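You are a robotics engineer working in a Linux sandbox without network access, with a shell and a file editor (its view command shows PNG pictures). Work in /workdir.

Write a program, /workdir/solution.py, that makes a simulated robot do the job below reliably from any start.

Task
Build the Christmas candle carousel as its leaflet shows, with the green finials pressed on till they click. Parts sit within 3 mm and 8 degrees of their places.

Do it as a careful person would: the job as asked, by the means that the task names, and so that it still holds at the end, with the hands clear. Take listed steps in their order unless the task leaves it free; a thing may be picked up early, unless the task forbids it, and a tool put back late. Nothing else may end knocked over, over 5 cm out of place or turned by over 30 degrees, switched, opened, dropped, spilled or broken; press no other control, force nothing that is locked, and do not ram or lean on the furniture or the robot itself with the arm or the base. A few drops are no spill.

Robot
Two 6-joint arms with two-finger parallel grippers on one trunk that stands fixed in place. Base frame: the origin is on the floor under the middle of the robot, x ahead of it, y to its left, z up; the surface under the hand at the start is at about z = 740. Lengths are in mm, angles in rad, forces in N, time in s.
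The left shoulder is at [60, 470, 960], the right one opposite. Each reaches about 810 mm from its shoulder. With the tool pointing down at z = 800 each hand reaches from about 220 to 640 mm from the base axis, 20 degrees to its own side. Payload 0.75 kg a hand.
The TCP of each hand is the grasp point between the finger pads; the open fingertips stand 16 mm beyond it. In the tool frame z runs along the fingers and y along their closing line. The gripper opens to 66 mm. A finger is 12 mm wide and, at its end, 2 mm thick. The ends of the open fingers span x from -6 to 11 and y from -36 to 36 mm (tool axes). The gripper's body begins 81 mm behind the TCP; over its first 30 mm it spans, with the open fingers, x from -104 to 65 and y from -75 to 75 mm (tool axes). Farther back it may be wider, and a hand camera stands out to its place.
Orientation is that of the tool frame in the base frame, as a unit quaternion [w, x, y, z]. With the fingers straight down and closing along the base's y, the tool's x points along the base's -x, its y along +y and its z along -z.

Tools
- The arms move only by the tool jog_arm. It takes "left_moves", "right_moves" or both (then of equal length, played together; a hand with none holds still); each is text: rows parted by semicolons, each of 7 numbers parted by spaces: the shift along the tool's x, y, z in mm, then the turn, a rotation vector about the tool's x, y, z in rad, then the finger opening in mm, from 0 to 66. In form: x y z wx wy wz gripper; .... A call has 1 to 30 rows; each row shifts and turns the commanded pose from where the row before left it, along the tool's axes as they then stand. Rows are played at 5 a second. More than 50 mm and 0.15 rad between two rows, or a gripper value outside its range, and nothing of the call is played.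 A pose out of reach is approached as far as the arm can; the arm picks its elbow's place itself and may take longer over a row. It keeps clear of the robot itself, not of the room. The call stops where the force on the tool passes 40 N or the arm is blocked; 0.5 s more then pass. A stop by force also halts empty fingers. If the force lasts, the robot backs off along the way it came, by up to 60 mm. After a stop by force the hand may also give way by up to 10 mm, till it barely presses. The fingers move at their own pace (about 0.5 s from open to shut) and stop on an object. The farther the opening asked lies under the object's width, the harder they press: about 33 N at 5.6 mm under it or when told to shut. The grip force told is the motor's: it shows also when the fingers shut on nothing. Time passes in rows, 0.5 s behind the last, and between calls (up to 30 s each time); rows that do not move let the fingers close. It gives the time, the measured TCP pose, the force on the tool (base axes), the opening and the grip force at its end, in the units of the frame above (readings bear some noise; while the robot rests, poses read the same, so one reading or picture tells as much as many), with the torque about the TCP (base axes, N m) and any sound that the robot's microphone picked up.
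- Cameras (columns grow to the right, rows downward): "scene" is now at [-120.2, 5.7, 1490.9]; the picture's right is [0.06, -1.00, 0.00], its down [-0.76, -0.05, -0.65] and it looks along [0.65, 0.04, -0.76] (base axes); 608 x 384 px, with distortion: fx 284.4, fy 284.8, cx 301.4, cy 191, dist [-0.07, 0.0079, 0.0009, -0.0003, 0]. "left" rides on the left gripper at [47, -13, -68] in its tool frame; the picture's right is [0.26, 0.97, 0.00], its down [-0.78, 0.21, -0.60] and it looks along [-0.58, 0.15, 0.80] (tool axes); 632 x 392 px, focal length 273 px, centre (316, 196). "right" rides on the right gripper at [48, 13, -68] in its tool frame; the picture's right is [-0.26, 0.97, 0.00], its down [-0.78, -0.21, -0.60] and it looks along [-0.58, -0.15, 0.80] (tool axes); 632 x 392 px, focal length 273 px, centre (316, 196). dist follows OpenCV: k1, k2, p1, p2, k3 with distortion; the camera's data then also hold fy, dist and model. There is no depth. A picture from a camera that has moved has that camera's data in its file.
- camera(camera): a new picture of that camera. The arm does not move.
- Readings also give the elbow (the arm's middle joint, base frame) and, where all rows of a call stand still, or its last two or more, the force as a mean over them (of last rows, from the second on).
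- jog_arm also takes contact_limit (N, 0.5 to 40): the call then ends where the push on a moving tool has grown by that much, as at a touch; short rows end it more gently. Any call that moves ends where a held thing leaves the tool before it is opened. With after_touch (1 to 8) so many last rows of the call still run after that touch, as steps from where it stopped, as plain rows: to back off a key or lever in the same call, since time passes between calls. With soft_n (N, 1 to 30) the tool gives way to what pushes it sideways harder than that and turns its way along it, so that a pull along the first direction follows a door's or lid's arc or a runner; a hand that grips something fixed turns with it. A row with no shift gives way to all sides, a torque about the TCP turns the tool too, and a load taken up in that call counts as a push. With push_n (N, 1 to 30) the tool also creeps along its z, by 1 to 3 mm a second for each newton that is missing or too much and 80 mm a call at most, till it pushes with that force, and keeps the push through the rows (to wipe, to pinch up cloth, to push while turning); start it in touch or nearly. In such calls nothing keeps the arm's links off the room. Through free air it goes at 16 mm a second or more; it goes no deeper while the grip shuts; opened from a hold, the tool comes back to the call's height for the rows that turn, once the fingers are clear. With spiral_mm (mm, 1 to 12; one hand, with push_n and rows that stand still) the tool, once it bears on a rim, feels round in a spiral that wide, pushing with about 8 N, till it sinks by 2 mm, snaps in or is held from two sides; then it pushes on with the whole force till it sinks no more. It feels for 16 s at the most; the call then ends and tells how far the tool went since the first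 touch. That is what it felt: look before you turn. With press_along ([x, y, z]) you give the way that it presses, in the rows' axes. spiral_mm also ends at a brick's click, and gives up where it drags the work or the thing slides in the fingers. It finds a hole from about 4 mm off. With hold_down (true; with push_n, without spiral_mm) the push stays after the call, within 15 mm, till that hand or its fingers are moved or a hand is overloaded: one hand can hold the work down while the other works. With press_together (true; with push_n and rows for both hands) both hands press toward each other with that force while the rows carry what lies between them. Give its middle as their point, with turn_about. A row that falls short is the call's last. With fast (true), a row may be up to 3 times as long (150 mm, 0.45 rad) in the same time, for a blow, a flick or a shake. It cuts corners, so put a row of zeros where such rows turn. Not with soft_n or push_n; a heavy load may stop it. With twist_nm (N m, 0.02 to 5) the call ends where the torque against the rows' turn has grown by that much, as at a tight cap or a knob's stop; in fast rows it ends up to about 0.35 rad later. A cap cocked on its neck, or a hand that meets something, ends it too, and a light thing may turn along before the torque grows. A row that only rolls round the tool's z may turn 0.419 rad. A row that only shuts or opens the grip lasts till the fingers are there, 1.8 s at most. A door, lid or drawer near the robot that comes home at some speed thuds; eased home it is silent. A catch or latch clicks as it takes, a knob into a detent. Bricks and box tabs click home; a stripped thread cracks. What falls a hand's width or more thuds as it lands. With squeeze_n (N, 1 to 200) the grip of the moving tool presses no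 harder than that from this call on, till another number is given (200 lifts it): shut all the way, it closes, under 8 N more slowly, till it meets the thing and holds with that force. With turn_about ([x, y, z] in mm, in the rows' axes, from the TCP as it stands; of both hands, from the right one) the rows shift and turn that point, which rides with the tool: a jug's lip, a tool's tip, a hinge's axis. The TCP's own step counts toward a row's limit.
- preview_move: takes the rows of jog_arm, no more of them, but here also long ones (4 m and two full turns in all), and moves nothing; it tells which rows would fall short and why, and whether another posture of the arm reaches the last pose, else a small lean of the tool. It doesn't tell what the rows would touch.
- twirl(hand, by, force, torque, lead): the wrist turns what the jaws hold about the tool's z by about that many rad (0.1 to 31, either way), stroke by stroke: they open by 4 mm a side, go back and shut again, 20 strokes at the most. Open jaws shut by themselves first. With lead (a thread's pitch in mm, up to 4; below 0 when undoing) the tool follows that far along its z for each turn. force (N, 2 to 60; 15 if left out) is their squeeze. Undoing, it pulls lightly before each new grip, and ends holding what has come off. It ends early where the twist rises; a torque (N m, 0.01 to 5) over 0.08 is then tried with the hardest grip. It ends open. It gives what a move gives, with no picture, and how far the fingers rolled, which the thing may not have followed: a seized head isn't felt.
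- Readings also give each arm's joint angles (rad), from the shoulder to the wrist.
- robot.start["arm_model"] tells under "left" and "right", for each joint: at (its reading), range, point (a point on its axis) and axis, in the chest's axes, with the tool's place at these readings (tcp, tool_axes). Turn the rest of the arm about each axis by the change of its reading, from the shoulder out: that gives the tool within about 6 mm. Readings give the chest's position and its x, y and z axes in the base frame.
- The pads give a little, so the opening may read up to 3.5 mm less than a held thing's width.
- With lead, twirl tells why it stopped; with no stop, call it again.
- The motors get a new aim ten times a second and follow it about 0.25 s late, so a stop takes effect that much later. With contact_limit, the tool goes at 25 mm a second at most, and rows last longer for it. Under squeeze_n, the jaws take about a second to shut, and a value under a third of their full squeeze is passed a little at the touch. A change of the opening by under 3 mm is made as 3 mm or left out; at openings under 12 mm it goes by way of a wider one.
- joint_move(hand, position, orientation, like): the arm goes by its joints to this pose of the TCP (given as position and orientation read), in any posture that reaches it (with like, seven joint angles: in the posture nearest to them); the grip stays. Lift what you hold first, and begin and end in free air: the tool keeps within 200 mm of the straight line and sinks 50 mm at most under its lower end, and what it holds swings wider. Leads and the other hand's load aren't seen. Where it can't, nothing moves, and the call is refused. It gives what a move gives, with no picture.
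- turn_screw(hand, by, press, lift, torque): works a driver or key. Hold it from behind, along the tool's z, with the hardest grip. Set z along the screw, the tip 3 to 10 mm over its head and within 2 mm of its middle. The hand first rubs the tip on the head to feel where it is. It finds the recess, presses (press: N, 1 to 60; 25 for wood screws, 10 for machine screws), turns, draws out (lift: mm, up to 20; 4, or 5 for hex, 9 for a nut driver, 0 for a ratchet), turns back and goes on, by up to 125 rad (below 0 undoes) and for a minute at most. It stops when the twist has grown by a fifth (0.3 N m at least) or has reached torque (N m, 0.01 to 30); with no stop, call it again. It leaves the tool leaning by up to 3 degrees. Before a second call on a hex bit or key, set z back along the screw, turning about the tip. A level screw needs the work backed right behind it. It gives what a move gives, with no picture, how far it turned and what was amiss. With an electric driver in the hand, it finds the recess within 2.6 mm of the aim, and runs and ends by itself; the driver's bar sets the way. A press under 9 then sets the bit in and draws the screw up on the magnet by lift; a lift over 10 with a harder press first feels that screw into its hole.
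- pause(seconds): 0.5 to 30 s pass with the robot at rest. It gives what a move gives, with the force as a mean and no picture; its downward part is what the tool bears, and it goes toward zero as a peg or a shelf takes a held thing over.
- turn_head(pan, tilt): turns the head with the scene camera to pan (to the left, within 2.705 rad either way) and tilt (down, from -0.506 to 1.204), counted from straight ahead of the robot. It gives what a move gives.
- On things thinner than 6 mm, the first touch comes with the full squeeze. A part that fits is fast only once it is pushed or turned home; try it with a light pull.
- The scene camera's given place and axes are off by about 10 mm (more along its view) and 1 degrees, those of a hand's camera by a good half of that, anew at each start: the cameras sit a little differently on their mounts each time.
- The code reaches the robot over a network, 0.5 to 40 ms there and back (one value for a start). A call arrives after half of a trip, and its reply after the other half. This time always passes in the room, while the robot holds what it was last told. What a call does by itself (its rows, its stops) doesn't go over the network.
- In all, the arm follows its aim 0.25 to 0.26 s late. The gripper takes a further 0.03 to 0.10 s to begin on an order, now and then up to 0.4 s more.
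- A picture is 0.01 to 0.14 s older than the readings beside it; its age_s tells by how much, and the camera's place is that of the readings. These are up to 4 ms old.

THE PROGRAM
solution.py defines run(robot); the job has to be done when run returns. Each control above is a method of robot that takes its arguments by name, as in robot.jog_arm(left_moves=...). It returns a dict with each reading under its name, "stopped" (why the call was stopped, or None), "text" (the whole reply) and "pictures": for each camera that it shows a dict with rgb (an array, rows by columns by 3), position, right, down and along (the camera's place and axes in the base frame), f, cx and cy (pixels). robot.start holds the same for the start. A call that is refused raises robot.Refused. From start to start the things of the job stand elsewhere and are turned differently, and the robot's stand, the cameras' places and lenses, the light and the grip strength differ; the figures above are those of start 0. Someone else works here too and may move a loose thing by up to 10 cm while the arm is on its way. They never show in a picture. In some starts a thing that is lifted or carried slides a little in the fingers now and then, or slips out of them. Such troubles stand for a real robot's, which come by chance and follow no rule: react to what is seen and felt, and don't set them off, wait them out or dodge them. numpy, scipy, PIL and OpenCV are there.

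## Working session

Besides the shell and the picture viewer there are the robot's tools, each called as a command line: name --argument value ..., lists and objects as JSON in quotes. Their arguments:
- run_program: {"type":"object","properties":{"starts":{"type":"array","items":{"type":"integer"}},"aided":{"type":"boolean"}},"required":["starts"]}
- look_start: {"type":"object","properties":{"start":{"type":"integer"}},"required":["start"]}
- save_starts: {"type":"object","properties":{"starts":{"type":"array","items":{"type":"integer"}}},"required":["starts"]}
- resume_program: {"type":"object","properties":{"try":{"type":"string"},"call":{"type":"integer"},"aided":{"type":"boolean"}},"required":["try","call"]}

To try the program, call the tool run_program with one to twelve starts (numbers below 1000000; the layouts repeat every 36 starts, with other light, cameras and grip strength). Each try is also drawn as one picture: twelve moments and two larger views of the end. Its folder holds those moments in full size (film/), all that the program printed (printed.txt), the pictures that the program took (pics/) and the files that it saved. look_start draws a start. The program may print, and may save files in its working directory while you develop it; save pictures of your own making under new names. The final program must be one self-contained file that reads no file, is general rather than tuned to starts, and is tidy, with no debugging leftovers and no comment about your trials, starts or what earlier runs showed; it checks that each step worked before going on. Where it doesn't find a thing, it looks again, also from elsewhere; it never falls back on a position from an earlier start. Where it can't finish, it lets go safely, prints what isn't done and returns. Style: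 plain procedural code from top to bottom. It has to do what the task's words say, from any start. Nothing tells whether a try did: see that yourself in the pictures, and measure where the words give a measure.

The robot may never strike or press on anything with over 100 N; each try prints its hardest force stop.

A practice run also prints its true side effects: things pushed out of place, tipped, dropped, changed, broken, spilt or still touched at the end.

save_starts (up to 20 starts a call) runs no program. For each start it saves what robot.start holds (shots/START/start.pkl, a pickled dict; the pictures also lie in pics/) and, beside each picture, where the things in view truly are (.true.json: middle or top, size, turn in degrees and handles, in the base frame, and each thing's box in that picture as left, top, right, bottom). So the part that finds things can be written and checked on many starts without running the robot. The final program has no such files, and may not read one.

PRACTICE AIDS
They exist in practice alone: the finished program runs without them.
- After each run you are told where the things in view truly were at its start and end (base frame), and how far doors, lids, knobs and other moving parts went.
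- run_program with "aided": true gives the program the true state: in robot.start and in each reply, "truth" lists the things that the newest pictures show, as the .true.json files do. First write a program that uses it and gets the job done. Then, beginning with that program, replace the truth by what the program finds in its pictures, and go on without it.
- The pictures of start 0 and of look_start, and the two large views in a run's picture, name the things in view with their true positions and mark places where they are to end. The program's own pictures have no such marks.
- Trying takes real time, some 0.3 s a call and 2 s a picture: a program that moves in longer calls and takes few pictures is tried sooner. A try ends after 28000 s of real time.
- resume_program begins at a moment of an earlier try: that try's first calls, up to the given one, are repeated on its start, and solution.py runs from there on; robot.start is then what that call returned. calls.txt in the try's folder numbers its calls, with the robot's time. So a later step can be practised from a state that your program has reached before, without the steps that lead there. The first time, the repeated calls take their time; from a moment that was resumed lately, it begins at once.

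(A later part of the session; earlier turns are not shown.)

run_program --starts '[0,3]'

```text
start 0: the program ran to its end; ended at 142 s after 286 calls; force stops 0; side effects: none; picture: runs/012_start0/film.png
truly, at the start (base frame, mm): turned pillar middle [554.0, 435.0, 811.0], turned -87.0 degrees; carousel candle middle [500.0, 432.0, 782.0], turned -87.0 degrees; turned pillar middle [557.0, 381.0, 811.0], turned -87.0 degrees; carousel candle middle [503.0, 378.0, 782.0], turned -87.0 degrees; turned pillar middle [560.0, 327.0, 811.0], turned -87.0 degrees; carousel candle middle [506.0, 324.0, 782.0], turned -87.0 degrees; turned pillar middle [564.0, 273.0, 811.0], turned -87.0 degrees; carousel candle middle [510.0, 270.0, 782.0], turned -87.0 degrees; carol singer middle [464.0, 386.0, 783.0], turned -158.0 degrees; carol singer middle [428.0, 491.0, 749.0], turned 1.0 degrees; carol singer middle [382.0, 279.0, 783.0], turned -100.0 degrees; carousel platform middle [552.0, -131.0, 831.0], turned -95.0 degrees; red top cross middle [380.0, -135.0, 769.0], turned -95.0 degrees; wooden rotor middle [471.0, -308.0, 777.0], turned -90.0 degrees; green finial middle [316.0, 496.0, 748.0], turned 109.0 degrees; green finial middle [380.0, 248.0, 766.0], turned 85.0 degrees
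truly, at the end (base frame, mm): turned pillar middle [554.0, 435.0, 811.0], turned -87.0 degrees; carousel candle middle [500.0, 432.0, 782.0], turned -87.0 degrees; turned pillar middle [557.0, 381.0, 811.0], turned -87.0 degrees; carousel candle middle [503.0, 378.0, 782.0], turned -87.0 degrees; turned pillar middle [560.0, 327.0, 811.0], turned -87.0 degrees; carousel candle middle [506.0, 324.0, 782.0], turned -87.0 degrees; turned pillar middle [564.0, 273.0, 811.0], turned -87.0 degrees; carousel candle middle [510.0, 270.0, 782.0], turned -87.0 degrees; carol singer middle [464.0, 386.0, 783.0], turned -158.0 degrees; carol singer middle [428.0, 491.0, 749.0], turned 1.0 degrees; carol singer middle [382.0, 279.0, 783.0], turned -100.0 degrees; carousel platform middle [552.0, -131.0, 831.0], turned -95.0 degrees; red top cross middle [380.0, -135.0, 769.0], turned -95.0 degrees; wooden rotor middle [471.0, -308.0, 777.0], turned -90.0 degrees; green finial middle [316.0, 496.0, 748.0], turned 109.0 degrees; green finial middle [380.0, 248.0, 766.0], turned 85.0 degrees
[c286 v138] END calls 286 robot s 141.90 real 154.85 cpu 15.10

start 3: the program ran to its end; ended at 144 s after 286 calls; force stops 0; side effects: none; picture: runs/012_start3/film.png
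truly, at the start (base frame, mm): turned pillar middle [545.0, 324.0, 811.0], turned -92.0 degrees; carousel candle middle [491.0, 326.0, 782.0], turned -92.0 degrees; turned pillar middle [542.0, 270.0, 811.0], turned -92.0 degrees; carousel candle middle [488.0, 272.0, 782.0], turned -92.0 degrees; turned pillar middle [540.0, 216.0, 811.0], turned -92.0 degrees; carousel candle middle [486.0, 218.0, 782.0], turned -92.0 degrees; turned pillar middle [538.0, 162.0, 811.0], turned -92.0 degrees; carousel candle middle [484.0, 164.0, 782.0], turned -92.0 degrees; carol singer middle [457.0, 285.0, 783.0], turned -139.0 degrees; carol singer middle [451.0, 209.0, 783.0], turned -7.0 degrees; carol singer middle [408.0, 150.0, 783.0], turned -16.0 degrees; carousel platform middle [552.0, -215.0, 831.0], turned -89.0 degrees; red top cross middle [361.0, -250.0, 769.0], turned -3.0 degrees; wooden rotor middle [519.0, -354.0, 776.0], turned -89.0 degrees; green finial middle [368.0, 436.0, 748.0], turned 100.0 degrees; green finial middle [381.0, 222.0, 766.0], turned 149.0 degrees
truly, at the end (base frame, mm): turned pillar middle [545.0, 324.0, 811.0], turned -92.0 degrees; carousel candle middle [491.0, 326.0, 782.0], turned -92.0 degrees; turned pillar middle [542.0, 270.0, 811.0], turned -92.0 degrees; carousel candle middle [488.0, 272.0, 782.0], turned -92.0 degrees; turned pillar middle [540.0, 216.0, 811.0], turned -92.0 degrees; carousel candle middle [486.0, 218.0, 782.0], turned -92.0 degrees; turned pillar middle [538.0, 162.0, 811.0], turned -92.0 degrees; carousel candle middle [484.0, 164.0, 782.0], turned -92.0 degrees; carol singer middle [457.0, 285.0, 783.0], turned -139.0 degrees; carol singer middle [451.0, 209.0, 783.0], turned -7.0 degrees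; carol singer middle [408.0, 150.0, 783.0], turned -16.0 degrees; carousel platform middle [552.0, -215.0, 831.0], turned -89.0 degrees; red top cross middle [361.0, -250.0, 769.0], turned -3.0 degrees; wooden rotor middle [519.0, -354.0, 776.0], turned -89.0 degrees; green finial middle [368.0, 436.0, 748.0], turned 100.0 degrees; green finial middle [381.0, 222.0, 766.0], turned 149.0 degrees
[c286 v138] END calls 286 robot s 144.40 real 157.26 cpu 15.61
```

```bash
cd /workdir && ls -la . src dev && wc -l src/*.py && cat src/a_geom.py src/b_shapes.py
```

```text
.:
total 108
drwxr-xr-x 10 agent agent  4096 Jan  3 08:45 .
drwxr-xr-x 22 root  root   4096 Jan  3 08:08 ..
-rw-r--r--  1 agent agent   815 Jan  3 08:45 build.py
drwxr-xr-x  2 agent agent  4096 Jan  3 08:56 dev
drwxr-xr-x  4 agent agent  4096 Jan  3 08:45 old
drwxr-xr-x  2 agent agent  4096 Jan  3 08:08 pics
drwxr-xr-x 22 agent agent  4096 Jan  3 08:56 runs
drwxr-xr-x 38 agent agent  4096 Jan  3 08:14 shots
-rw-r--r--  1 agent agent 57443 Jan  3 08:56 solution.py
drwxr-xr-x  2 agent agent  4096 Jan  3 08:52 src
drwxr-xr-x  3 agent agent  4096 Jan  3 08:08 start0
drwxr-xr-x  2 agent agent  4096 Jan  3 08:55 tmp

dev:
total 120
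drwxr-xr-x  2 agent agent 4096 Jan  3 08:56 .
drwxr-xr-x 10 agent agent 4096 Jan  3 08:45 ..
-rw-r--r--  1 agent agent 6990 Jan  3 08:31 basecams.pkl
-rw-r--r--  1 agent agent 1562 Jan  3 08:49 common.py
-rw-r--r--  1 agent agent 1105 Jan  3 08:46 draw.py
-rw-r--r--  1 agent agent 1426 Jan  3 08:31 g_arm.py
-rw-r--r--  1 agent agent 2147 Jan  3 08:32 g_arm2.py
-rw-r--r--  1 agent agent 1768 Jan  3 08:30 g_base.py
-rw-r--r--  1 agent agent 2248 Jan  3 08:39 g_fing.py
-rw-r--r--  1 agent agent  662 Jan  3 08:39 g_fing2.py
-rw-r--r--  1 agent agent 1272 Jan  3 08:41 g_fing3.py
-rw-r--r--  1 agent agent 1054 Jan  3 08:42 g_fing4.py
-rw-r--r--  1 agent agent  888 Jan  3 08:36 g_hand.py
-rw-r--r--  1 agent agent 1129 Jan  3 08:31 g_intr.py
-rw-r--r--  1 agent agent 2050 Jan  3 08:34 g_parts.py
-rw-r--r--  1 agent agent 4094 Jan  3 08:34 g_parts2.py
-rw-r--r--  1 agent agent  827 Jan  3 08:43 g_rotor.py
-rw-r--r--  1 agent agent 2164 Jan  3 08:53 hooks.py
-rw-r--r--  1 agent agent 1083 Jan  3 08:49 show.py
-rw-r--r--  1 agent agent 1202 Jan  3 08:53 t_boards.py
-rw-r--r--  1 agent agent 1913 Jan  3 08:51 t_cal.py
-rw-r--r--  1 agent agent  363 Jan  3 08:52 t_col.py
-rw-r--r--  1 agent agent 1556 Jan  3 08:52 t_col2.py
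-rw-r--r--  1 agent agent  738 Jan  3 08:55 t_dbg.py
-rw-r--r--  1 agent agent 1780 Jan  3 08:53 t_find.py
-rw-r--r--  1 agent agent  891 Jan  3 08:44 t_rect.py
-rw-r--r--  1 agent agent 1073 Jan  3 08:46 t_scene.py
-rw-r--r--  1 agent agent 1149 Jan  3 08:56 x_small.py
-rw-r--r--  1 agent agent  725 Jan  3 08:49 x_survey.py

src:
total 84
drwxr-xr-x  2 agent agent  4096 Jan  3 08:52 .
drwxr-xr-x 10 agent agent  4096 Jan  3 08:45 ..
-rw-r--r--  1 agent agent  2729 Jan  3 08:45 a_geom.py
-rw-r--r--  1 agent agent  5895 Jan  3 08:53 b_shapes.py
-rw-r--r--  1 agent agent 14481 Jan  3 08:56 c_vision.py
-rw-r--r--  1 agent agent  3742 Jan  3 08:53 d_arm.py
-rw-r--r--  1 agent agent  4354 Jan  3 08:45 e_clear.py
-rw-r--r--  1 agent agent  5371 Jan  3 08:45 f_move.py
-rw-r--r--  1 agent agent  3870 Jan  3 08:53 g_look.py
-rw-r--r--  1 agent agent  8895 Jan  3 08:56 h_find.py
-rw-r--r--  1 agent agent  4728 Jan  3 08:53 i_calibrate.py
-rw-r--r--  1 agent agent    25 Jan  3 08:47 z_main.py
  107 src/a_geom.py
   93 src/b_shapes.py
  276 src/c_vision.py
   74 src/d_arm.py
   87 src/e_clear.py
  119 src/f_move.py
   71 src/g_look.py
  186 src/h_find.py
   93 src/i_calibrate.py
    2 src/z_main.py
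 1108 total
"""Builds the candle carousel in the leaflet's order: platform, singers, pillars, cross, finials, candles, rotor.

All things are found by laying their known shapes on the edges in the pictures. The arms are calibrated against the
carousel's base. One hand sets a part while the other hand's camera watches, so that part and seat are seen from two
sides. Lengths are in mm, angles in rad, poses are 4 by 4 matrices.
"""
import cv2
import numpy as np
from scipy.optimize import least_squares
from scipy.spatial import ConvexHull
from scipy.spatial.transform import Rotation


class Trouble(Exception):
    """A step did not work."""


# ---------------------------------------------------------------- poses

def length(v):
    return np.linalg.norm(v, axis=-1)


def unit(v):
    return np.asarray(v, float) / np.maximum(length(v), 1e-12)[..., None]


def wrap(a, period=2 * np.pi):
    return (a + period / 2) % period - period / 2


def angle(a, b):
    return np.arccos(np.clip((unit(a) * unit(b)).sum(-1), -1, 1))


def shift(position):
    position = np.asarray(position, float)
    T = np.tile(np.eye(4), position.shape[:-1] + (1, 1))
    T[..., :3, 3] = position
    return T


def rise(height):
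    return shift(np.multiply.outer(height, [0, 0, 1]))


def hinge(axis, a):
    i, j = (axis + 1) % 3, (axis + 2) % 3
    T = np.tile(np.eye(4), np.shape(a) + (1, 1))
    T[..., i, i] = T[..., j, j] = np.cos(a)
    T[..., j, i], T[..., i, j] = np.sin(a), -np.sin(a)
    return T


def rx(a):
    return hinge(0, a)


def ry(a):
    return hinge(1, a)


def rz(a):
    return hinge(2, a)


def twist(x):
    """The pose that a shift and a rotation vector make."""
    T = shift(x[:3])
    T[:3, :3] = cv2.Rodrigues(np.array(x[3:], float))[0]
    return T


def inverse(T):
    return np.linalg.inv(T)


def between(A, B):
    """Shift and rotation vector, in the axes of A, that lead from pose A to pose B."""
    D = inverse(A) @ B
    return np.concatenate([D[..., :3, 3], Rotation.from_matrix(D[..., :3, :3]).as_rotvec()], -1)


def apply(T, points):
    points = np.asarray(points, float)
    return points @ np.swapaxes(T[..., :3, :3], -1, -2) + (T[..., None, :3, 3] if points.ndim > 1 else T[..., :3, 3])


def heading(v):
    return np.arctan2(v[..., 1], v[..., 0])


def lean(T):
    return np.arccos(np.clip(T[..., 2, 2], -1, 1))


def grid(*values):
    """All combinations of the values, one in a row."""
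    return np.stack(np.meshgrid(*values, indexing='ij'), -1).reshape(-1, len(values)).astype(float)


def around(count, period=2 * np.pi):
    return np.arange(count) * period / count


def ring(radius, count, first=0.0):
    return radius * np.c_[np.cos(first + around(count)), np.sin(first + around(count))]
# ---------------------------------------------------------------- shapes of the things

UNKNOWN, WOOD, YELLOW, RED, GREEN, PALE, BLACK = range(7)
TABLE_TOP, BOARD = 740.0, 18.0


def make_shape(lathes=(), blocks=(), bulk=()):
    """A shape of upright turned pieces and eight-cornered blocks. A piece is (x, y, profile); its profile runs
    upward on the outside in rows (radius, height), with a colour where a new one begins. The bulk is what the hands
    keep clear of: upright rounded boxes (x, y, half length, half width, radius, bottom, top)."""
    cones, rims, lines, solids = [], [], [], []
    corners = [(x + s * (a + r), y + s * (b + r), z) for x, y, a, b, r, *ends in bulk for s, z in zip((-1, 1), ends)]
    for x, y, profile in lathes:
        paint, last = UNKNOWN, None
        for low, high in zip(profile, profile[1:]):
            (r0, z0), (r1, z1) = low[:2], high[:2]
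            paint = low[2] if len(low) > 2 else paint
            facing = unit([z1 - z0, r0 - r1])
            cones.append((x, y, r0, z0, r1, z1 if abs(z1 - z0) > 0.02 else z0 + 0.02, paint))
            if last is not None:
                rims.append((x, y, r0, z0, *last, *facing, len(low) > 2 or last @ facing < 0.6))
            last = facing
            corners += [(x - r1, y - r1, z1), (x + r1, y + r1, z1)]
    for points, paint in blocks:
        lines += [np.r_[points[i], points[i + step]] for i in range(8) for step in (1, 2, 4) if not i & step]
        corners += list(points)
        solids.append((ConvexHull(points).equations, paint))
    low, high = np.min(corners, 0), np.max(corners, 0)
    return dict(cones=np.reshape(cones, (-1, 7)), rims=np.reshape(rims, (-1, 9)), lines=np.reshape(lines, (-1, 6)),
                blocks=solids, bulk=np.reshape(bulk, (-1, 7)), middle=(low + high) / 2, reach=length(high - low) / 2)


def posts(places, radius, bottom, top):
    return [(x, y, 0, 0, radius, bottom, top) for x, y in places]


def slab(half_x, half_y, bottom, top, colour=None):
    """A box; one without a colour is only a space to keep out of."""
    blocks = [] if colour is None else [(grid((-half_x, half_x), (-half_y, half_y), (bottom, top)), colour)]
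    return make_shape(blocks=blocks, bulk=[(0, 0, half_x, half_y, 0, bottom, top)])


def turned(profile, stages, lathes=(), blocks=(), bulk=()):
    """A shape round one turned piece, whose bulk is given in stages (radius, bottom, top)."""
    return make_shape([(0, 0, profile), *lathes], blocks, [(0, 0, 0, 0, *stage) for stage in stages] + list(bulk))


def collars(places, outer, inner, top, colour):
    return [(x, y, [(0, 18.3, colour), (outer, 18.3), (outer, top), (inner, top), (inner, 18.3)]) for x, y in places]


SOCKETS, CUPS, PEGS = ring(73.5, 4, np.pi / 4), ring(89, 4), ring(31, 3)
BLADE = np.array([(r, s * half, z) for r, half in ((12, 3.2), (74, 15)) for s in (-1, 1) for z in (-0.6, 0.6)])

SHAPES = dict(
    base=turned([(0, 0, GREEN), (103.6, 0), (104.6, 2), (104.6, 9.5), (101.7, 10.5, WOOD), (101.7, 17.3), (100.7, 18.3),
                 (0, 18.3)], [(104.6, 0, 10.5), (101.7, 10.5, 18.3), (13.8, 18, 31)],
                collars([(0, 0)], 13.75, 4.2, 31.1, YELLOW) + collars(SOCKETS, 11.4, 5.25, 31.1, WOOD)
                + collars(CUPS, 10.2, 8.25, 31.5, YELLOW),
                bulk=posts(SOCKETS, 11.4, 18, 31) + posts(CUPS, 10.2, 18, 31.5)),
    rack=slab(107, 107, 0, BOARD, WOOD),
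    board=slab(149.5, 139, 0, BOARD, WOOD),
    platform=turned([(0, -18, YELLOW), (2, -18), (3.5, -16.5), (3.5, -5.9, PALE), (46, -5.9), (46, 0), (6.85, 0, WOOD),
                     (6.85, 77), (5.85, 78), (2.75, 78, YELLOW), (2.75, 150), (1.75, 151), (0, 151)],
                    [(46, -6, 0), (7, 0, 78), (3, 78, 151)],
                    [(x, y, [(0, 0, WOOD), (2.75, 0), (2.75, 8.4), (1.75, 9.4), (0, 9.4)]) for x, y in PEGS],
                    bulk=posts(PEGS, 3, 0, 9.4)),
    singer=turned([(0, 0, RED), (9.5, 0), (8.6, 26), (6.5, 28.8, PALE), (7.6, 29.2), (7.6, 32), (4.6, 32.6, WOOD),
                   (6.3, 35.2), (6.3, 37.7), (5, 41.3, BLACK), (7.4, 41.3), (7.4, 42.8), (5.3, 42.8), (5.8, 50),
                   (0, 50)], [(9.5, 0, 28), (7.6, 28, 50)]),
    pillar=turned([(0, 0, WOOD), (3, 0), (4.5, 1.5), (4.5, 11), (9.1, 11), (9.1, 18.3), (6.3, 23.5), (7.95, 32),
                   (7.7, 39), (6, 56), (5.9, 67.4), (8.3, 73.8), (8.5, 99.3), (7, 103.5), (9, 108), (9, 111.5),
                   (3.9, 111.5), (3.9, 127.5), (2.4, 129), (0, 129)], [(4.5, 0, 11), (9, 11, 111.5), (4, 111.5, 129)]),
    cross=turned([(0, 0, RED), (12.5, 0), (12.5, 21.7), (4, 21.7), (4, 0)], [(12.5, 0, 22)],
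                 [(x, y, [(0, 0, RED), (11, 0), (11, 7.5), (4.5, 7.5), (4.5, 0)]) for x, y in ring(73.5, 4)],
                 [(apply(rz(a), grid((8, 66), (-7, 7), (0, 7))), RED) for a in around(4)],
                 posts(ring(73.5, 4), 11, 0, 7.5) + [(0, 0, 70, 7, 0, 0, 7), (0, 0, 7, 70, 0, 0, 7)]),
    finial=turned([(0, 0, GREEN), (8.5, 0), (8.1, 11), (5.6, 14), (7, 17.5), (4.9, 22), (0, 24)],
                  [(8.5, 0, 12), (7, 12, 24)]),
    candle=turned([(0, 0, PALE), (6, 0), (7, 1), (7, 60), (3.1, 67), (0, 67.5)], [(7, 0, 64), (3, 64, 73)]),
    rotor=turned([(0, 0, RED), (12.9, 0), (12.9, 14.9), (9, 17.2), (8.8, 31), (5.4, 34.7), (0, 37)],
                 [(75, 0, 14.5), (9, 14.5, 37)],
                 blocks=[(apply(rise(7.2) @ rz(a) @ rx(0.455), BLADE), WOOD) for a in around(8)]))

PAD_X, FINGERTIP = 2.5, 16.0


def finger_shape(width):
    """The two wedges of the fingers at this opening, in the tool's axes."""
    sections = (((4.8, 0, FINGERTIP), (20, 5.1, -30)), ((4.8, 1.65, FINGERTIP), (15.3, 24, -30)))
    wedge = np.array([((PAD_X if z > 0 else 0.5) + s * half, width / 2 + y, z)
                      for s in (-1, 1) for face in sections for half, y, z in face])
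    return make_shape(blocks=[(wedge * [1, side, 1], BLACK) for side in (-1, 1)])
```

```bash
cd /workdir && cat src/c_vision.py src/d_arm.py
```

```text
# ---------------------------------------------------------------- fitting shapes to pictures

EDGE_NOISE = 1.3


def edge_signs():
    """For two colours: the rgb weights that grow from the first to the second, or zeros if none do."""
    signs = np.zeros((7, 7, 3), np.float32)
    for others, colour, sign in (([WOOD, YELLOW, GREEN, PALE, BLACK, UNKNOWN], RED, (1.5, -2.5, 0.5)),
                                 ([WOOD, YELLOW, PALE, UNKNOWN], GREEN, (-2.4, 2.0, -0.8)),
                                 ([PALE], WOOD, (1.5, 0.3, -2.0)), ([PALE], YELLOW, (1.0, 0.3, -2.2)),
                                 ([WOOD, PALE, UNKNOWN], BLACK, (-0.7, -0.7, -0.7))):
        signs[others, colour], signs[colour, others] = sign, np.negative(sign)
    return signs


EDGE_SIGN = edge_signs()


def node(T, shape=None, parent=None, **more):
    """A thing or a camera: its pose T counts from its parent's."""
    return dict(T=T, shape=shape, parent=parent, **more)


def world(item):
    return item['T'] if item['parent'] is None else world(item['parent']) @ item['T']


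def lineage(item):
    return [] if item is None else [item] + lineage(item['parent'])


def project(view, points):
    """Pixels of points given in the camera's axes."""
    return points[..., :2] / np.maximum(points[..., 2:], 1.0) * view['f'] + view['centre']


def sight(view, pixels):
    """Directions, in the camera's axes, in which pixels look."""
    flat = (np.asarray(pixels, float) - view['centre']) / view['f']
    return unit(np.concatenate([flat, np.ones(flat.shape[:-1] + (1,))], -1))


def lookup(image, pixels, outside=0):
    """Values of an image at a 2-d array of pixels."""
    return cv2.remap(image, pixels.astype(np.float32), None, cv2.INTER_LINEAR,
                     borderMode=cv2.BORDER_CONSTANT, borderValue=(outside,) * 4)


def cast(shape, eye, rays):
    """Distance and colour of what rays from the eye meet first, all in the shape's axes."""
    depth = np.full(len(rays), np.inf)
    colour = np.full(len(rays), UNKNOWN)
    if len(shape['cones']):
        x, y, r0, z0, r1, z1, paint = shape['cones'].T
        middle = np.c_[x, y, (z0 + z1) / 2] - eye
        reach = np.maximum(r0, r1) ** 2 + (z1 - z0) ** 2 / 4
        i, j = np.nonzero((middle ** 2).sum(1) - (rays @ middle.T) ** 2 < reach)
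        d, slope = rays[i], ((r1 - r0) / (z1 - z0))[j]
        ex, ey, er = eye[0] - x[j], eye[1] - y[j], r0[j] + slope * (eye[2] - z0[j])
        a = d[:, 0] ** 2 + d[:, 1] ** 2 - (slope * d[:, 2]) ** 2 + 1e-14
        b = ex * d[:, 0] + ey * d[:, 1] - er * slope * d[:, 2]
        square = b * b - a * (ex * ex + ey * ey - er * er)
        t = (np.sqrt(np.abs(square)) * [[-1], [1]] - b) / a
        share = (eye[2] + t * d[:, 2] - z0[j]) / (z1 - z0)[j]
        t = np.where((square > 0) & (share >= 0) & (share <= 1) & (t > 0), t, np.inf).min(0)
        order = np.argsort(-t)[np.isinf(t).sum():]
        depth[i[order]], colour[i[order]] = t[order], paint[j[order]]
    for planes, paint in shape['blocks']:
        rate = rays @ planes[:, :3].T + 1e-12
        t = -(planes[:, :3] @ eye + planes[:, 3]) / rate
        enter, leave = np.where(rate < 0, t, -np.inf).max(1), np.where(rate > 0, t, np.inf).min(1)
        hit = (enter < leave) & (enter > 0) & (enter < depth)
        depth[hit], colour[hit] = enter[hit], paint
    return depth, colour


def cast_all(view, things, rays):
    """Distance, colour and number of the thing that each of a camera's rays meets first."""
    depth = np.full(len(rays), np.inf)
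    colour, owner = np.full(len(rays), UNKNOWN), np.full(len(rays), -1)
    camera = world(view)
    for number, thing in enumerate(things):
        T = inverse(world(thing)) @ camera
        local = rays @ T[:3, :3].T
        middle = thing['shape']['middle'] - T[:3, 3]
        near = np.nonzero(middle @ middle - (local @ middle) ** 2 < thing['shape']['reach'] ** 2)[0]
        if len(near):
            t, paint = cast(thing['shape'], T[:3, 3], local[near])
            first = t < depth[near]
            depth[near[first]], colour[near[first]], owner[near[first]] = t[first], paint[first], number
    return depth, colour, owner


def spread(counts):
    """For runs of the given lengths: each member's run, and its place from 0 to 1 in that run."""
    run = np.repeat(np.arange(len(counts)), counts)
    return run, (np.arange(len(run)) - (np.cumsum(counts) - counts)[run] + 0.5) / counts[run]


def outline(shape, eye, spacing):
    """Points and tangents on all lines of a shape that may show as edges from the eye."""
    lines = shape['lines']
    if len(shape['cones']):
        x, y, r0, z0, r1, z1 = shape['cones'].T[:6]
        cosine = (r0 + (r1 - r0) / (z1 - z0) * (eye[2] - z0)) / (np.hypot(eye[0] - x, eye[1] - y) + 1e-9)
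        grazed = (np.abs(cosine) < 1) & (z1 > z0 + 0.1)
        for sign in (-1, 1):
            a = np.arctan2(eye[1] - y, eye[0] - x) + sign * np.arccos(np.clip(cosine, -1, 1))
            c, s = np.cos(a), np.sin(a)
            lines = np.r_[lines, np.c_[x + r0 * c, y + r0 * s, z0, x + r1 * c, y + r1 * s, z1][grazed]]
    span = lines[:, 3:] - lines[:, :3]
    run, share = spread(np.round(np.linalg.norm(span, axis=1) / spacing).astype(int))
    points, tangents = lines[run, :3] + span[run] * share[:, None], unit(span[run])
    run, share = spread(np.round(2 * np.pi * shape['rims'][:, 2] / spacing).astype(int))
    x, y, r, z, out0, up0, out1, up1, sharp = shape['rims'][run].T
    c, s = np.cos(2 * np.pi * share), np.sin(2 * np.pi * share)
    out, up = (eye[0] - x) * c + (eye[1] - y) * s - r, eye[2] - z
    front0, front1 = out0 * out + up0 * up > 0, out1 * out + up1 * up > 0
    shows = np.where(sharp > 0, front0 | front1, front0 != front1)
    return (np.r_[points, np.c_[x + r * c, y + r * s, z][shows]],
            np.r_[tangents, np.c_[-s, c, 0 * c][shows]])


def edges_of(view, thing, scene, gap=3.0):
    """The edge points of a thing that a view should show, with the colours on both sides."""
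    T = inverse(world(view)) @ world(thing)
    eye = inverse(T)[:3, 3]
    distance = max(np.linalg.norm(thing['shape']['middle'] - eye), 70)
    local, tangents = outline(thing['shape'], eye, gap * distance / view['f'])
    points = apply(T, local)
    pixels = project(view, points)
    keep = (points[:, 2] > 25) & in_sight(view, pixels)
    local, points, pixels = local[keep], points[keep], pixels[keep]
    normals = unit(project(view, points + tangents[keep] @ T[:3, :3].T * 0.05) - pixels)[:, ::-1] * [1, -1]
    depth, colour, owner = cast_all(view, scene, sight(view, np.r_[pixels - normals, pixels + normals]))
    distance = np.linalg.norm(points, axis=1)
    behind, colour = depth.reshape(2, -1) - distance, colour.reshape(2, -1)
    own = owner.reshape(2, -1) == [other is thing for other in scene].index(True)
    slack = 3 + distance / 60
    keep = (behind.min(0) > -slack) & (own & (np.abs(behind) < slack)).any(0)
    crease = (colour[0] == colour[1]) & (behind.max(0) < slack)
    return dict(local=local[keep], normals=normals[keep], colours=colour.T[keep], crease=crease[keep])


def value_at(image, pixels):
    places = np.clip(pixels + 0.5, 0, np.array(image.shape[::-1]) - 1).astype(int)
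    return image[places[..., 1], places[..., 0]]


def in_sight(view, pixels):
    return value_at(view['free'], pixels)


def edge_strength(change, colours):
    """How well colour changes across edges (edges by places by rgb) agree with the expected colours."""
    size = np.linalg.norm(change, axis=-1)
    expected = EDGE_SIGN[colours[:, 0], colours[:, 1]]
    signed = np.einsum('npc,nc->np', change, expected)
    return np.where(expected.any(1)[:, None], np.clip(signed, 0, size), size)


def find_edges(view, edges, pixels, reach):
    """How far along its normal each edge point's match lies, and how distinct it is."""
    steps = np.arange(-reach - 1, reach + 1.01, 0.5)
    places = pixels[:, None] + edges['normals'][:, None] * steps[:, None]
    profile = cv2.remap(view['smooth'], places.astype(np.float32), None, cv2.INTER_CUBIC)
    change = (profile[:, 2:] - profile[:, :-2]) / (profile.mean((1, 2), keepdims=True) + 25)
    strength = edge_strength(change, edges['colours'])
    before, here, after = strength[:, :-2], strength[:, 1:-1], strength[:, 2:]
    steps = steps[2:-2]
    merit = np.where((here >= before) & (here > after), np.sqrt(here) * np.exp(-0.7 * (steps / reach) ** 2), 0)
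    best = (np.arange(len(pixels)), merit.argmax(1))
    bend = np.minimum(before[best] - 2 * here[best] + after[best], -1e-9)
    offset = steps[best[1]] + np.clip(0.25 * (before[best] - after[best]) / bend, -0.25, 0.25)
    return offset, np.clip((here[best] - 0.03) / 0.12, 0, 1) * (merit[best] > 0)


def fit(views, things, free, scene=(), reaches=(6, 4, 3, 2, 2)):
    """Moves the free nodes, given as (node, spread of shift and turn in its own axes), till
    the edges of the things lie on those in the views. Notes in each thing which share of
    its edges was found, and returns the covariance of the free poses."""
    scene = list(things) + [other for other in scene if not any(other is thing for thing in things)]
    priors = [item['T'].copy() for item, _ in free]
    stiffness = np.zeros((6 * len(free),) * 2)
    for k, (_, sigma) in enumerate(free):
        sigma = np.asarray(sigma, float)
        stiffness[6 * k:6 * k + 6, 6 * k:6 * k + 6] = np.linalg.inv(sigma if sigma.ndim == 2 else np.diag(sigma ** 2))
    normal = stiffness
    for reach in reaches:
        matches = []
        for view in views:
            for thing in things:
                edges = edges_of(view, thing, scene, 4.0 if reach > 3 else 2.5)
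                if len(edges['local']):
                    pixels = project(view, apply(inverse(world(view)) @ world(thing), edges['local']))
                    offset, weight = find_edges(view, edges, pixels, reach)
                    matches.append((view, thing, edges, (pixels * edges['normals']).sum(1) + offset, weight))
        for softness in (0.6, 0.35, 0.25):
            for thing in things:
                thing.update(edge_count=0, edge_hits=0.0, share=0.0)
            normal = stiffness.copy()
            pull = -stiffness @ np.concatenate([between(prior, item['T']) for prior, (item, _) in zip(priors, free)])
            for view, thing, edges, found, weight in matches:
                to_camera = inverse(world(view))
                points = apply(to_camera @ world(thing), edges['local'])
                n = edges['normals']
                miss = found - (project(view, points) * n).sum(1)
                slope = np.c_[n, -(n * points[:, :2]).sum(1) / points[:, 2]] * view['f'] / points[:, 2:]
                rows = np.zeros((len(n), len(pull)))
                for k, (item, _) in enumerate(free):
                    sign = any(item is a for a in lineage(thing)) - any(item is a for a in lineage(view))
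                    if sign:
                        T = to_camera @ world(item)
                        rows[:, 6 * k:6 * k + 3] = sign * slope @ T[:3, :3]
                        rows[:, 6 * k + 3:6 * k + 6] = sign * np.cross(points - T[:3, 3], slope) @ T[:3, :3]
                worth = np.where(edges['crease'], 0.4, 1.0)
                trust = worth * weight / (1 + (miss / (softness * reach)) ** 2) / EDGE_NOISE ** 2
                normal += rows.T @ (rows * trust[:, None])
                pull += rows.T @ (trust * miss)
                thing['edge_count'] += worth.sum()
                thing['edge_hits'] += (worth * np.minimum(2 * weight, 1) * (np.abs(miss) < 1)).sum()
                thing['share'] = thing['edge_hits'] / thing['edge_count']
            step = np.linalg.solve(normal, pull)
            for k, (item, _) in enumerate(free):
                item['T'] = item['T'] @ twist(step[6 * k:6 * k + 6])
    return np.linalg.inv(normal)


def edge_scores(view, edges, pixels):
    """Mean distinctness of edges at other places (edges by places by 2)."""
    n = edges['normals'].astype(np.float32)[:, None]
    change = lookup(view['across'], pixels) * n[..., :1] + lookup(view['downward'], pixels) * n[..., 1:]
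    worth = np.where(edges['crease'], 0.4, 1.0)
    return worth @ np.minimum(edge_strength(change, edges['colours']) / 0.12, 1) / worth.sum()


def best_shift(view, things, scene, reach):
    """The shift in the picture that best lays the things' edges on those seen, and its score."""
    scene = list(things) + [other for other in scene if not any(other is thing for thing in things)]
    steps = np.arange(-reach, reach + 0.1, 1.5)
    shifts = np.stack(np.meshgrid(steps, steps), -1).reshape(-1, 2)
    total, count = np.zeros(len(shifts)), 0
    for thing in things:
        edges = edges_of(view, thing, scene, 5.0)
        if len(edges['local']):
            pixels = project(view, apply(inverse(world(view)) @ world(thing), edges['local']))
            total += len(pixels) * edge_scores(view, edges, pixels[:, None] + shifts)
            count += len(pixels)
    total = total / max(count, 1) - 0.03 * (shifts ** 2).sum(1) / reach ** 2
    return shifts[total.argmax()], total.max()


def colour_bits(image):
    """For each pixel, one bit for every colour that it may be."""
    hue, strength, light = np.moveaxis(cv2.cvtColor(image + 2, cv2.COLOR_RGB2HSV), -1, 0)
    tinted = strength * light > 7
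    masks = {RED: tinted & (np.abs(wrap(hue + 5, 360)) < 18) & (strength > 0.24),
             GREEN: tinted & (np.abs(hue - 127) < 51) & (strength > 0.18),
             BLACK: (light < 40) | (light < 85) & (strength < 0.35),
             YELLOW: (np.abs(hue - 42) < 11) & (strength > 0.65),
             WOOD: tinted & (np.abs(hue - 33) < 18) & (strength > 0.21),
             PALE: (strength < 0.4) & (light > 35)}
    return sum(mask.astype(np.uint8) << colour for colour, mask in masks.items())


def make_view(rgb, f, centre, T, parent=None):
    """A picture with its camera, prepared for the search for edges."""
    image = rgb.astype(np.float32)
    smooth, soft = cv2.GaussianBlur(image, (0, 0), 0.7), cv2.GaussianBlur(image, (0, 0), 1.2)
    level = cv2.GaussianBlur(image.mean(2), (0, 0), 3)[..., None] + 25
    free = np.zeros(rgb.shape[:2], bool)
    free[4:-4, 4:-4] = True
    return node(T, None, parent, f=f, centre=np.array(centre, float), free=free, smooth=smooth,
                colours=colour_bits(smooth), across=cv2.Sobel(soft, cv2.CV_32F, 1, 0) / 8 / level,
                downward=cv2.Sobel(soft, cv2.CV_32F, 0, 1) / 8 / level)
# ---------------------------------------------------------------- the arms' geometry

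UPPER_ARM, FOREARM, HAND = np.array([59.55, 0, 300]), 300.0, 199.75
LOWEST = np.array([-2.0, -1.8, 0.04, -3.05, -1.83, -3.05])
HIGHEST = np.array([2.0, 1.25, 2.85, 3.05, 2.2, 3.05])
POINTING_DOWN = ry(np.pi)
ARMS, THINGS, SURROUNDINGS = [], [], []


def make_arm(robot, name, side):
    mount = shift([48.8, -12.5 * side, -67.7]) @ rz(-0.26 * side) @ ry(-0.638) @ rz(np.pi / 2)
    return dict(robot=robot, name=name, side=side, shoulder=np.array([60, 470.0 * side, 960]), mount=mount,
                tint=np.ones(3), offsets=np.zeros(6), flange=np.eye(4), command=None, opening=66.0, held=None, fixes=[])


def other_arm(arm):
    return ARMS[arm is ARMS[0]]


def links(arm, q):
    """Poses of shoulder, elbow, wrist and tool at the joint angles q."""
    q = np.moveaxis(np.asarray(q, float), -1, 0)
    shoulder = shift(arm['shoulder']) @ rz(q[0]) @ ry(q[1])
    elbow = shoulder @ shift(UPPER_ARM) @ ry(q[2])
    wrist = elbow @ rise(FOREARM) @ rz(q[3]) @ ry(q[4])
    return shoulder, elbow, wrist, wrist @ rise(HAND) @ rz(q[5])


def tool_at(arm, q):
    """Where the calibrated tool is when the joints read q."""
    return links(arm, q + arm['offsets'])[3] @ arm['flange']


def joints_for(arm, T, bent):
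    """Joint readings that bring the tool to T with the wrist bent this way (1 or -1); the arm is straight if T is
    out of reach."""
    T = T @ inverse(arm['flange'])
    wrist = T[..., :3, 3] - HAND * T[..., :3, 2] - arm['shoulder']
    upper, kink = length(UPPER_ARM), np.arctan2(UPPER_ARM[0], UPPER_ARM[2])
    bend = np.arccos(np.clip((length(wrist) ** 2 - upper ** 2 - FOREARM ** 2) / (2 * upper * FOREARM), -1, 1))
    pitch = (np.arctan2(length(wrist[..., :2]), wrist[..., 2])
             - np.arctan2(FOREARM * np.sin(bend), upper + FOREARM * np.cos(bend)))
    rest = ry(-pitch - bend) @ rz(-heading(wrist)) @ T
    return np.stack([heading(wrist), pitch - kink, bend + kink,
                     np.arctan2(bent * rest[..., 1, 2], bent * rest[..., 0, 2]), bent * lean(rest),
                     np.arctan2(bent * rest[..., 2, 1], -bent * rest[..., 2, 0])], -1) - arm['offsets']


def wrist_bent(arm, q):
    return np.sign(q[..., 4] + arm['offsets'][4])


def strain(arm, q, steering=True):
    """A cost of joint angles, endless where they are of no use. Steering needs a bent wrist."""
    margin = np.minimum(q - LOWEST, HIGHEST - q).min(-1)
    bend, wrist = q[..., 2] - 0.2, np.abs(q[..., 4] + arm['offsets'][4]) if steering else 1.0
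    cost = (3 * np.maximum(0.25 - margin, 0) + 2 * np.maximum(0.6 - bend, 0) + 4 * np.maximum(0.55 - wrist, 0)
            + 0.1 * q[..., 3] ** 2 + 0.03 * q[..., 5] ** 2)
    return np.where((margin > 0.07) & (bend > 0.27) & (wrist > 0.3), cost, np.inf)


def play_of(arm, q):
    """How far each joint's command lies off its reading under the arm's weight, and the friction's share to
    either side of that."""
    shoulder, elbow, wrist, tool = (T[:3] for T in links(arm, q))
    places = np.array([shoulder[:, 3]] * 2 + [elbow[:, 3]] + [wrist[:, 3]] * 3)
    axes = np.array([(0, 0, 1), shoulder[:, 1], elbow[:, 1], elbow[:, 2], wrist[:, 1], tool[:, 2]])
    torque = np.zeros(6)
    for mass, middle, joints in ((0.8, places[3] + 90 * axes[5], 6), (0.75, (places[2] + places[3]) / 2, 3),
                                 (0.8, 0.3 * places[1] + 0.7 * places[2], 2)):
        torque[:joints] += (np.cross(middle - places[:joints], [0, 0, -0.00981 * mass]) * axes[:joints]).sum(1)
    sag = [0, -4.3, 0, 0, -0.3, 0] - torque * [0, 2.85, 1.45, 13, 6, 0]
    friction = [2.3, 10.2, 4.6, 2.1, 3.9, 1.2] + np.abs(torque) * [0, 1.45, 0, 0, 0, 0]
    return sag / 1000, friction / 1000
```

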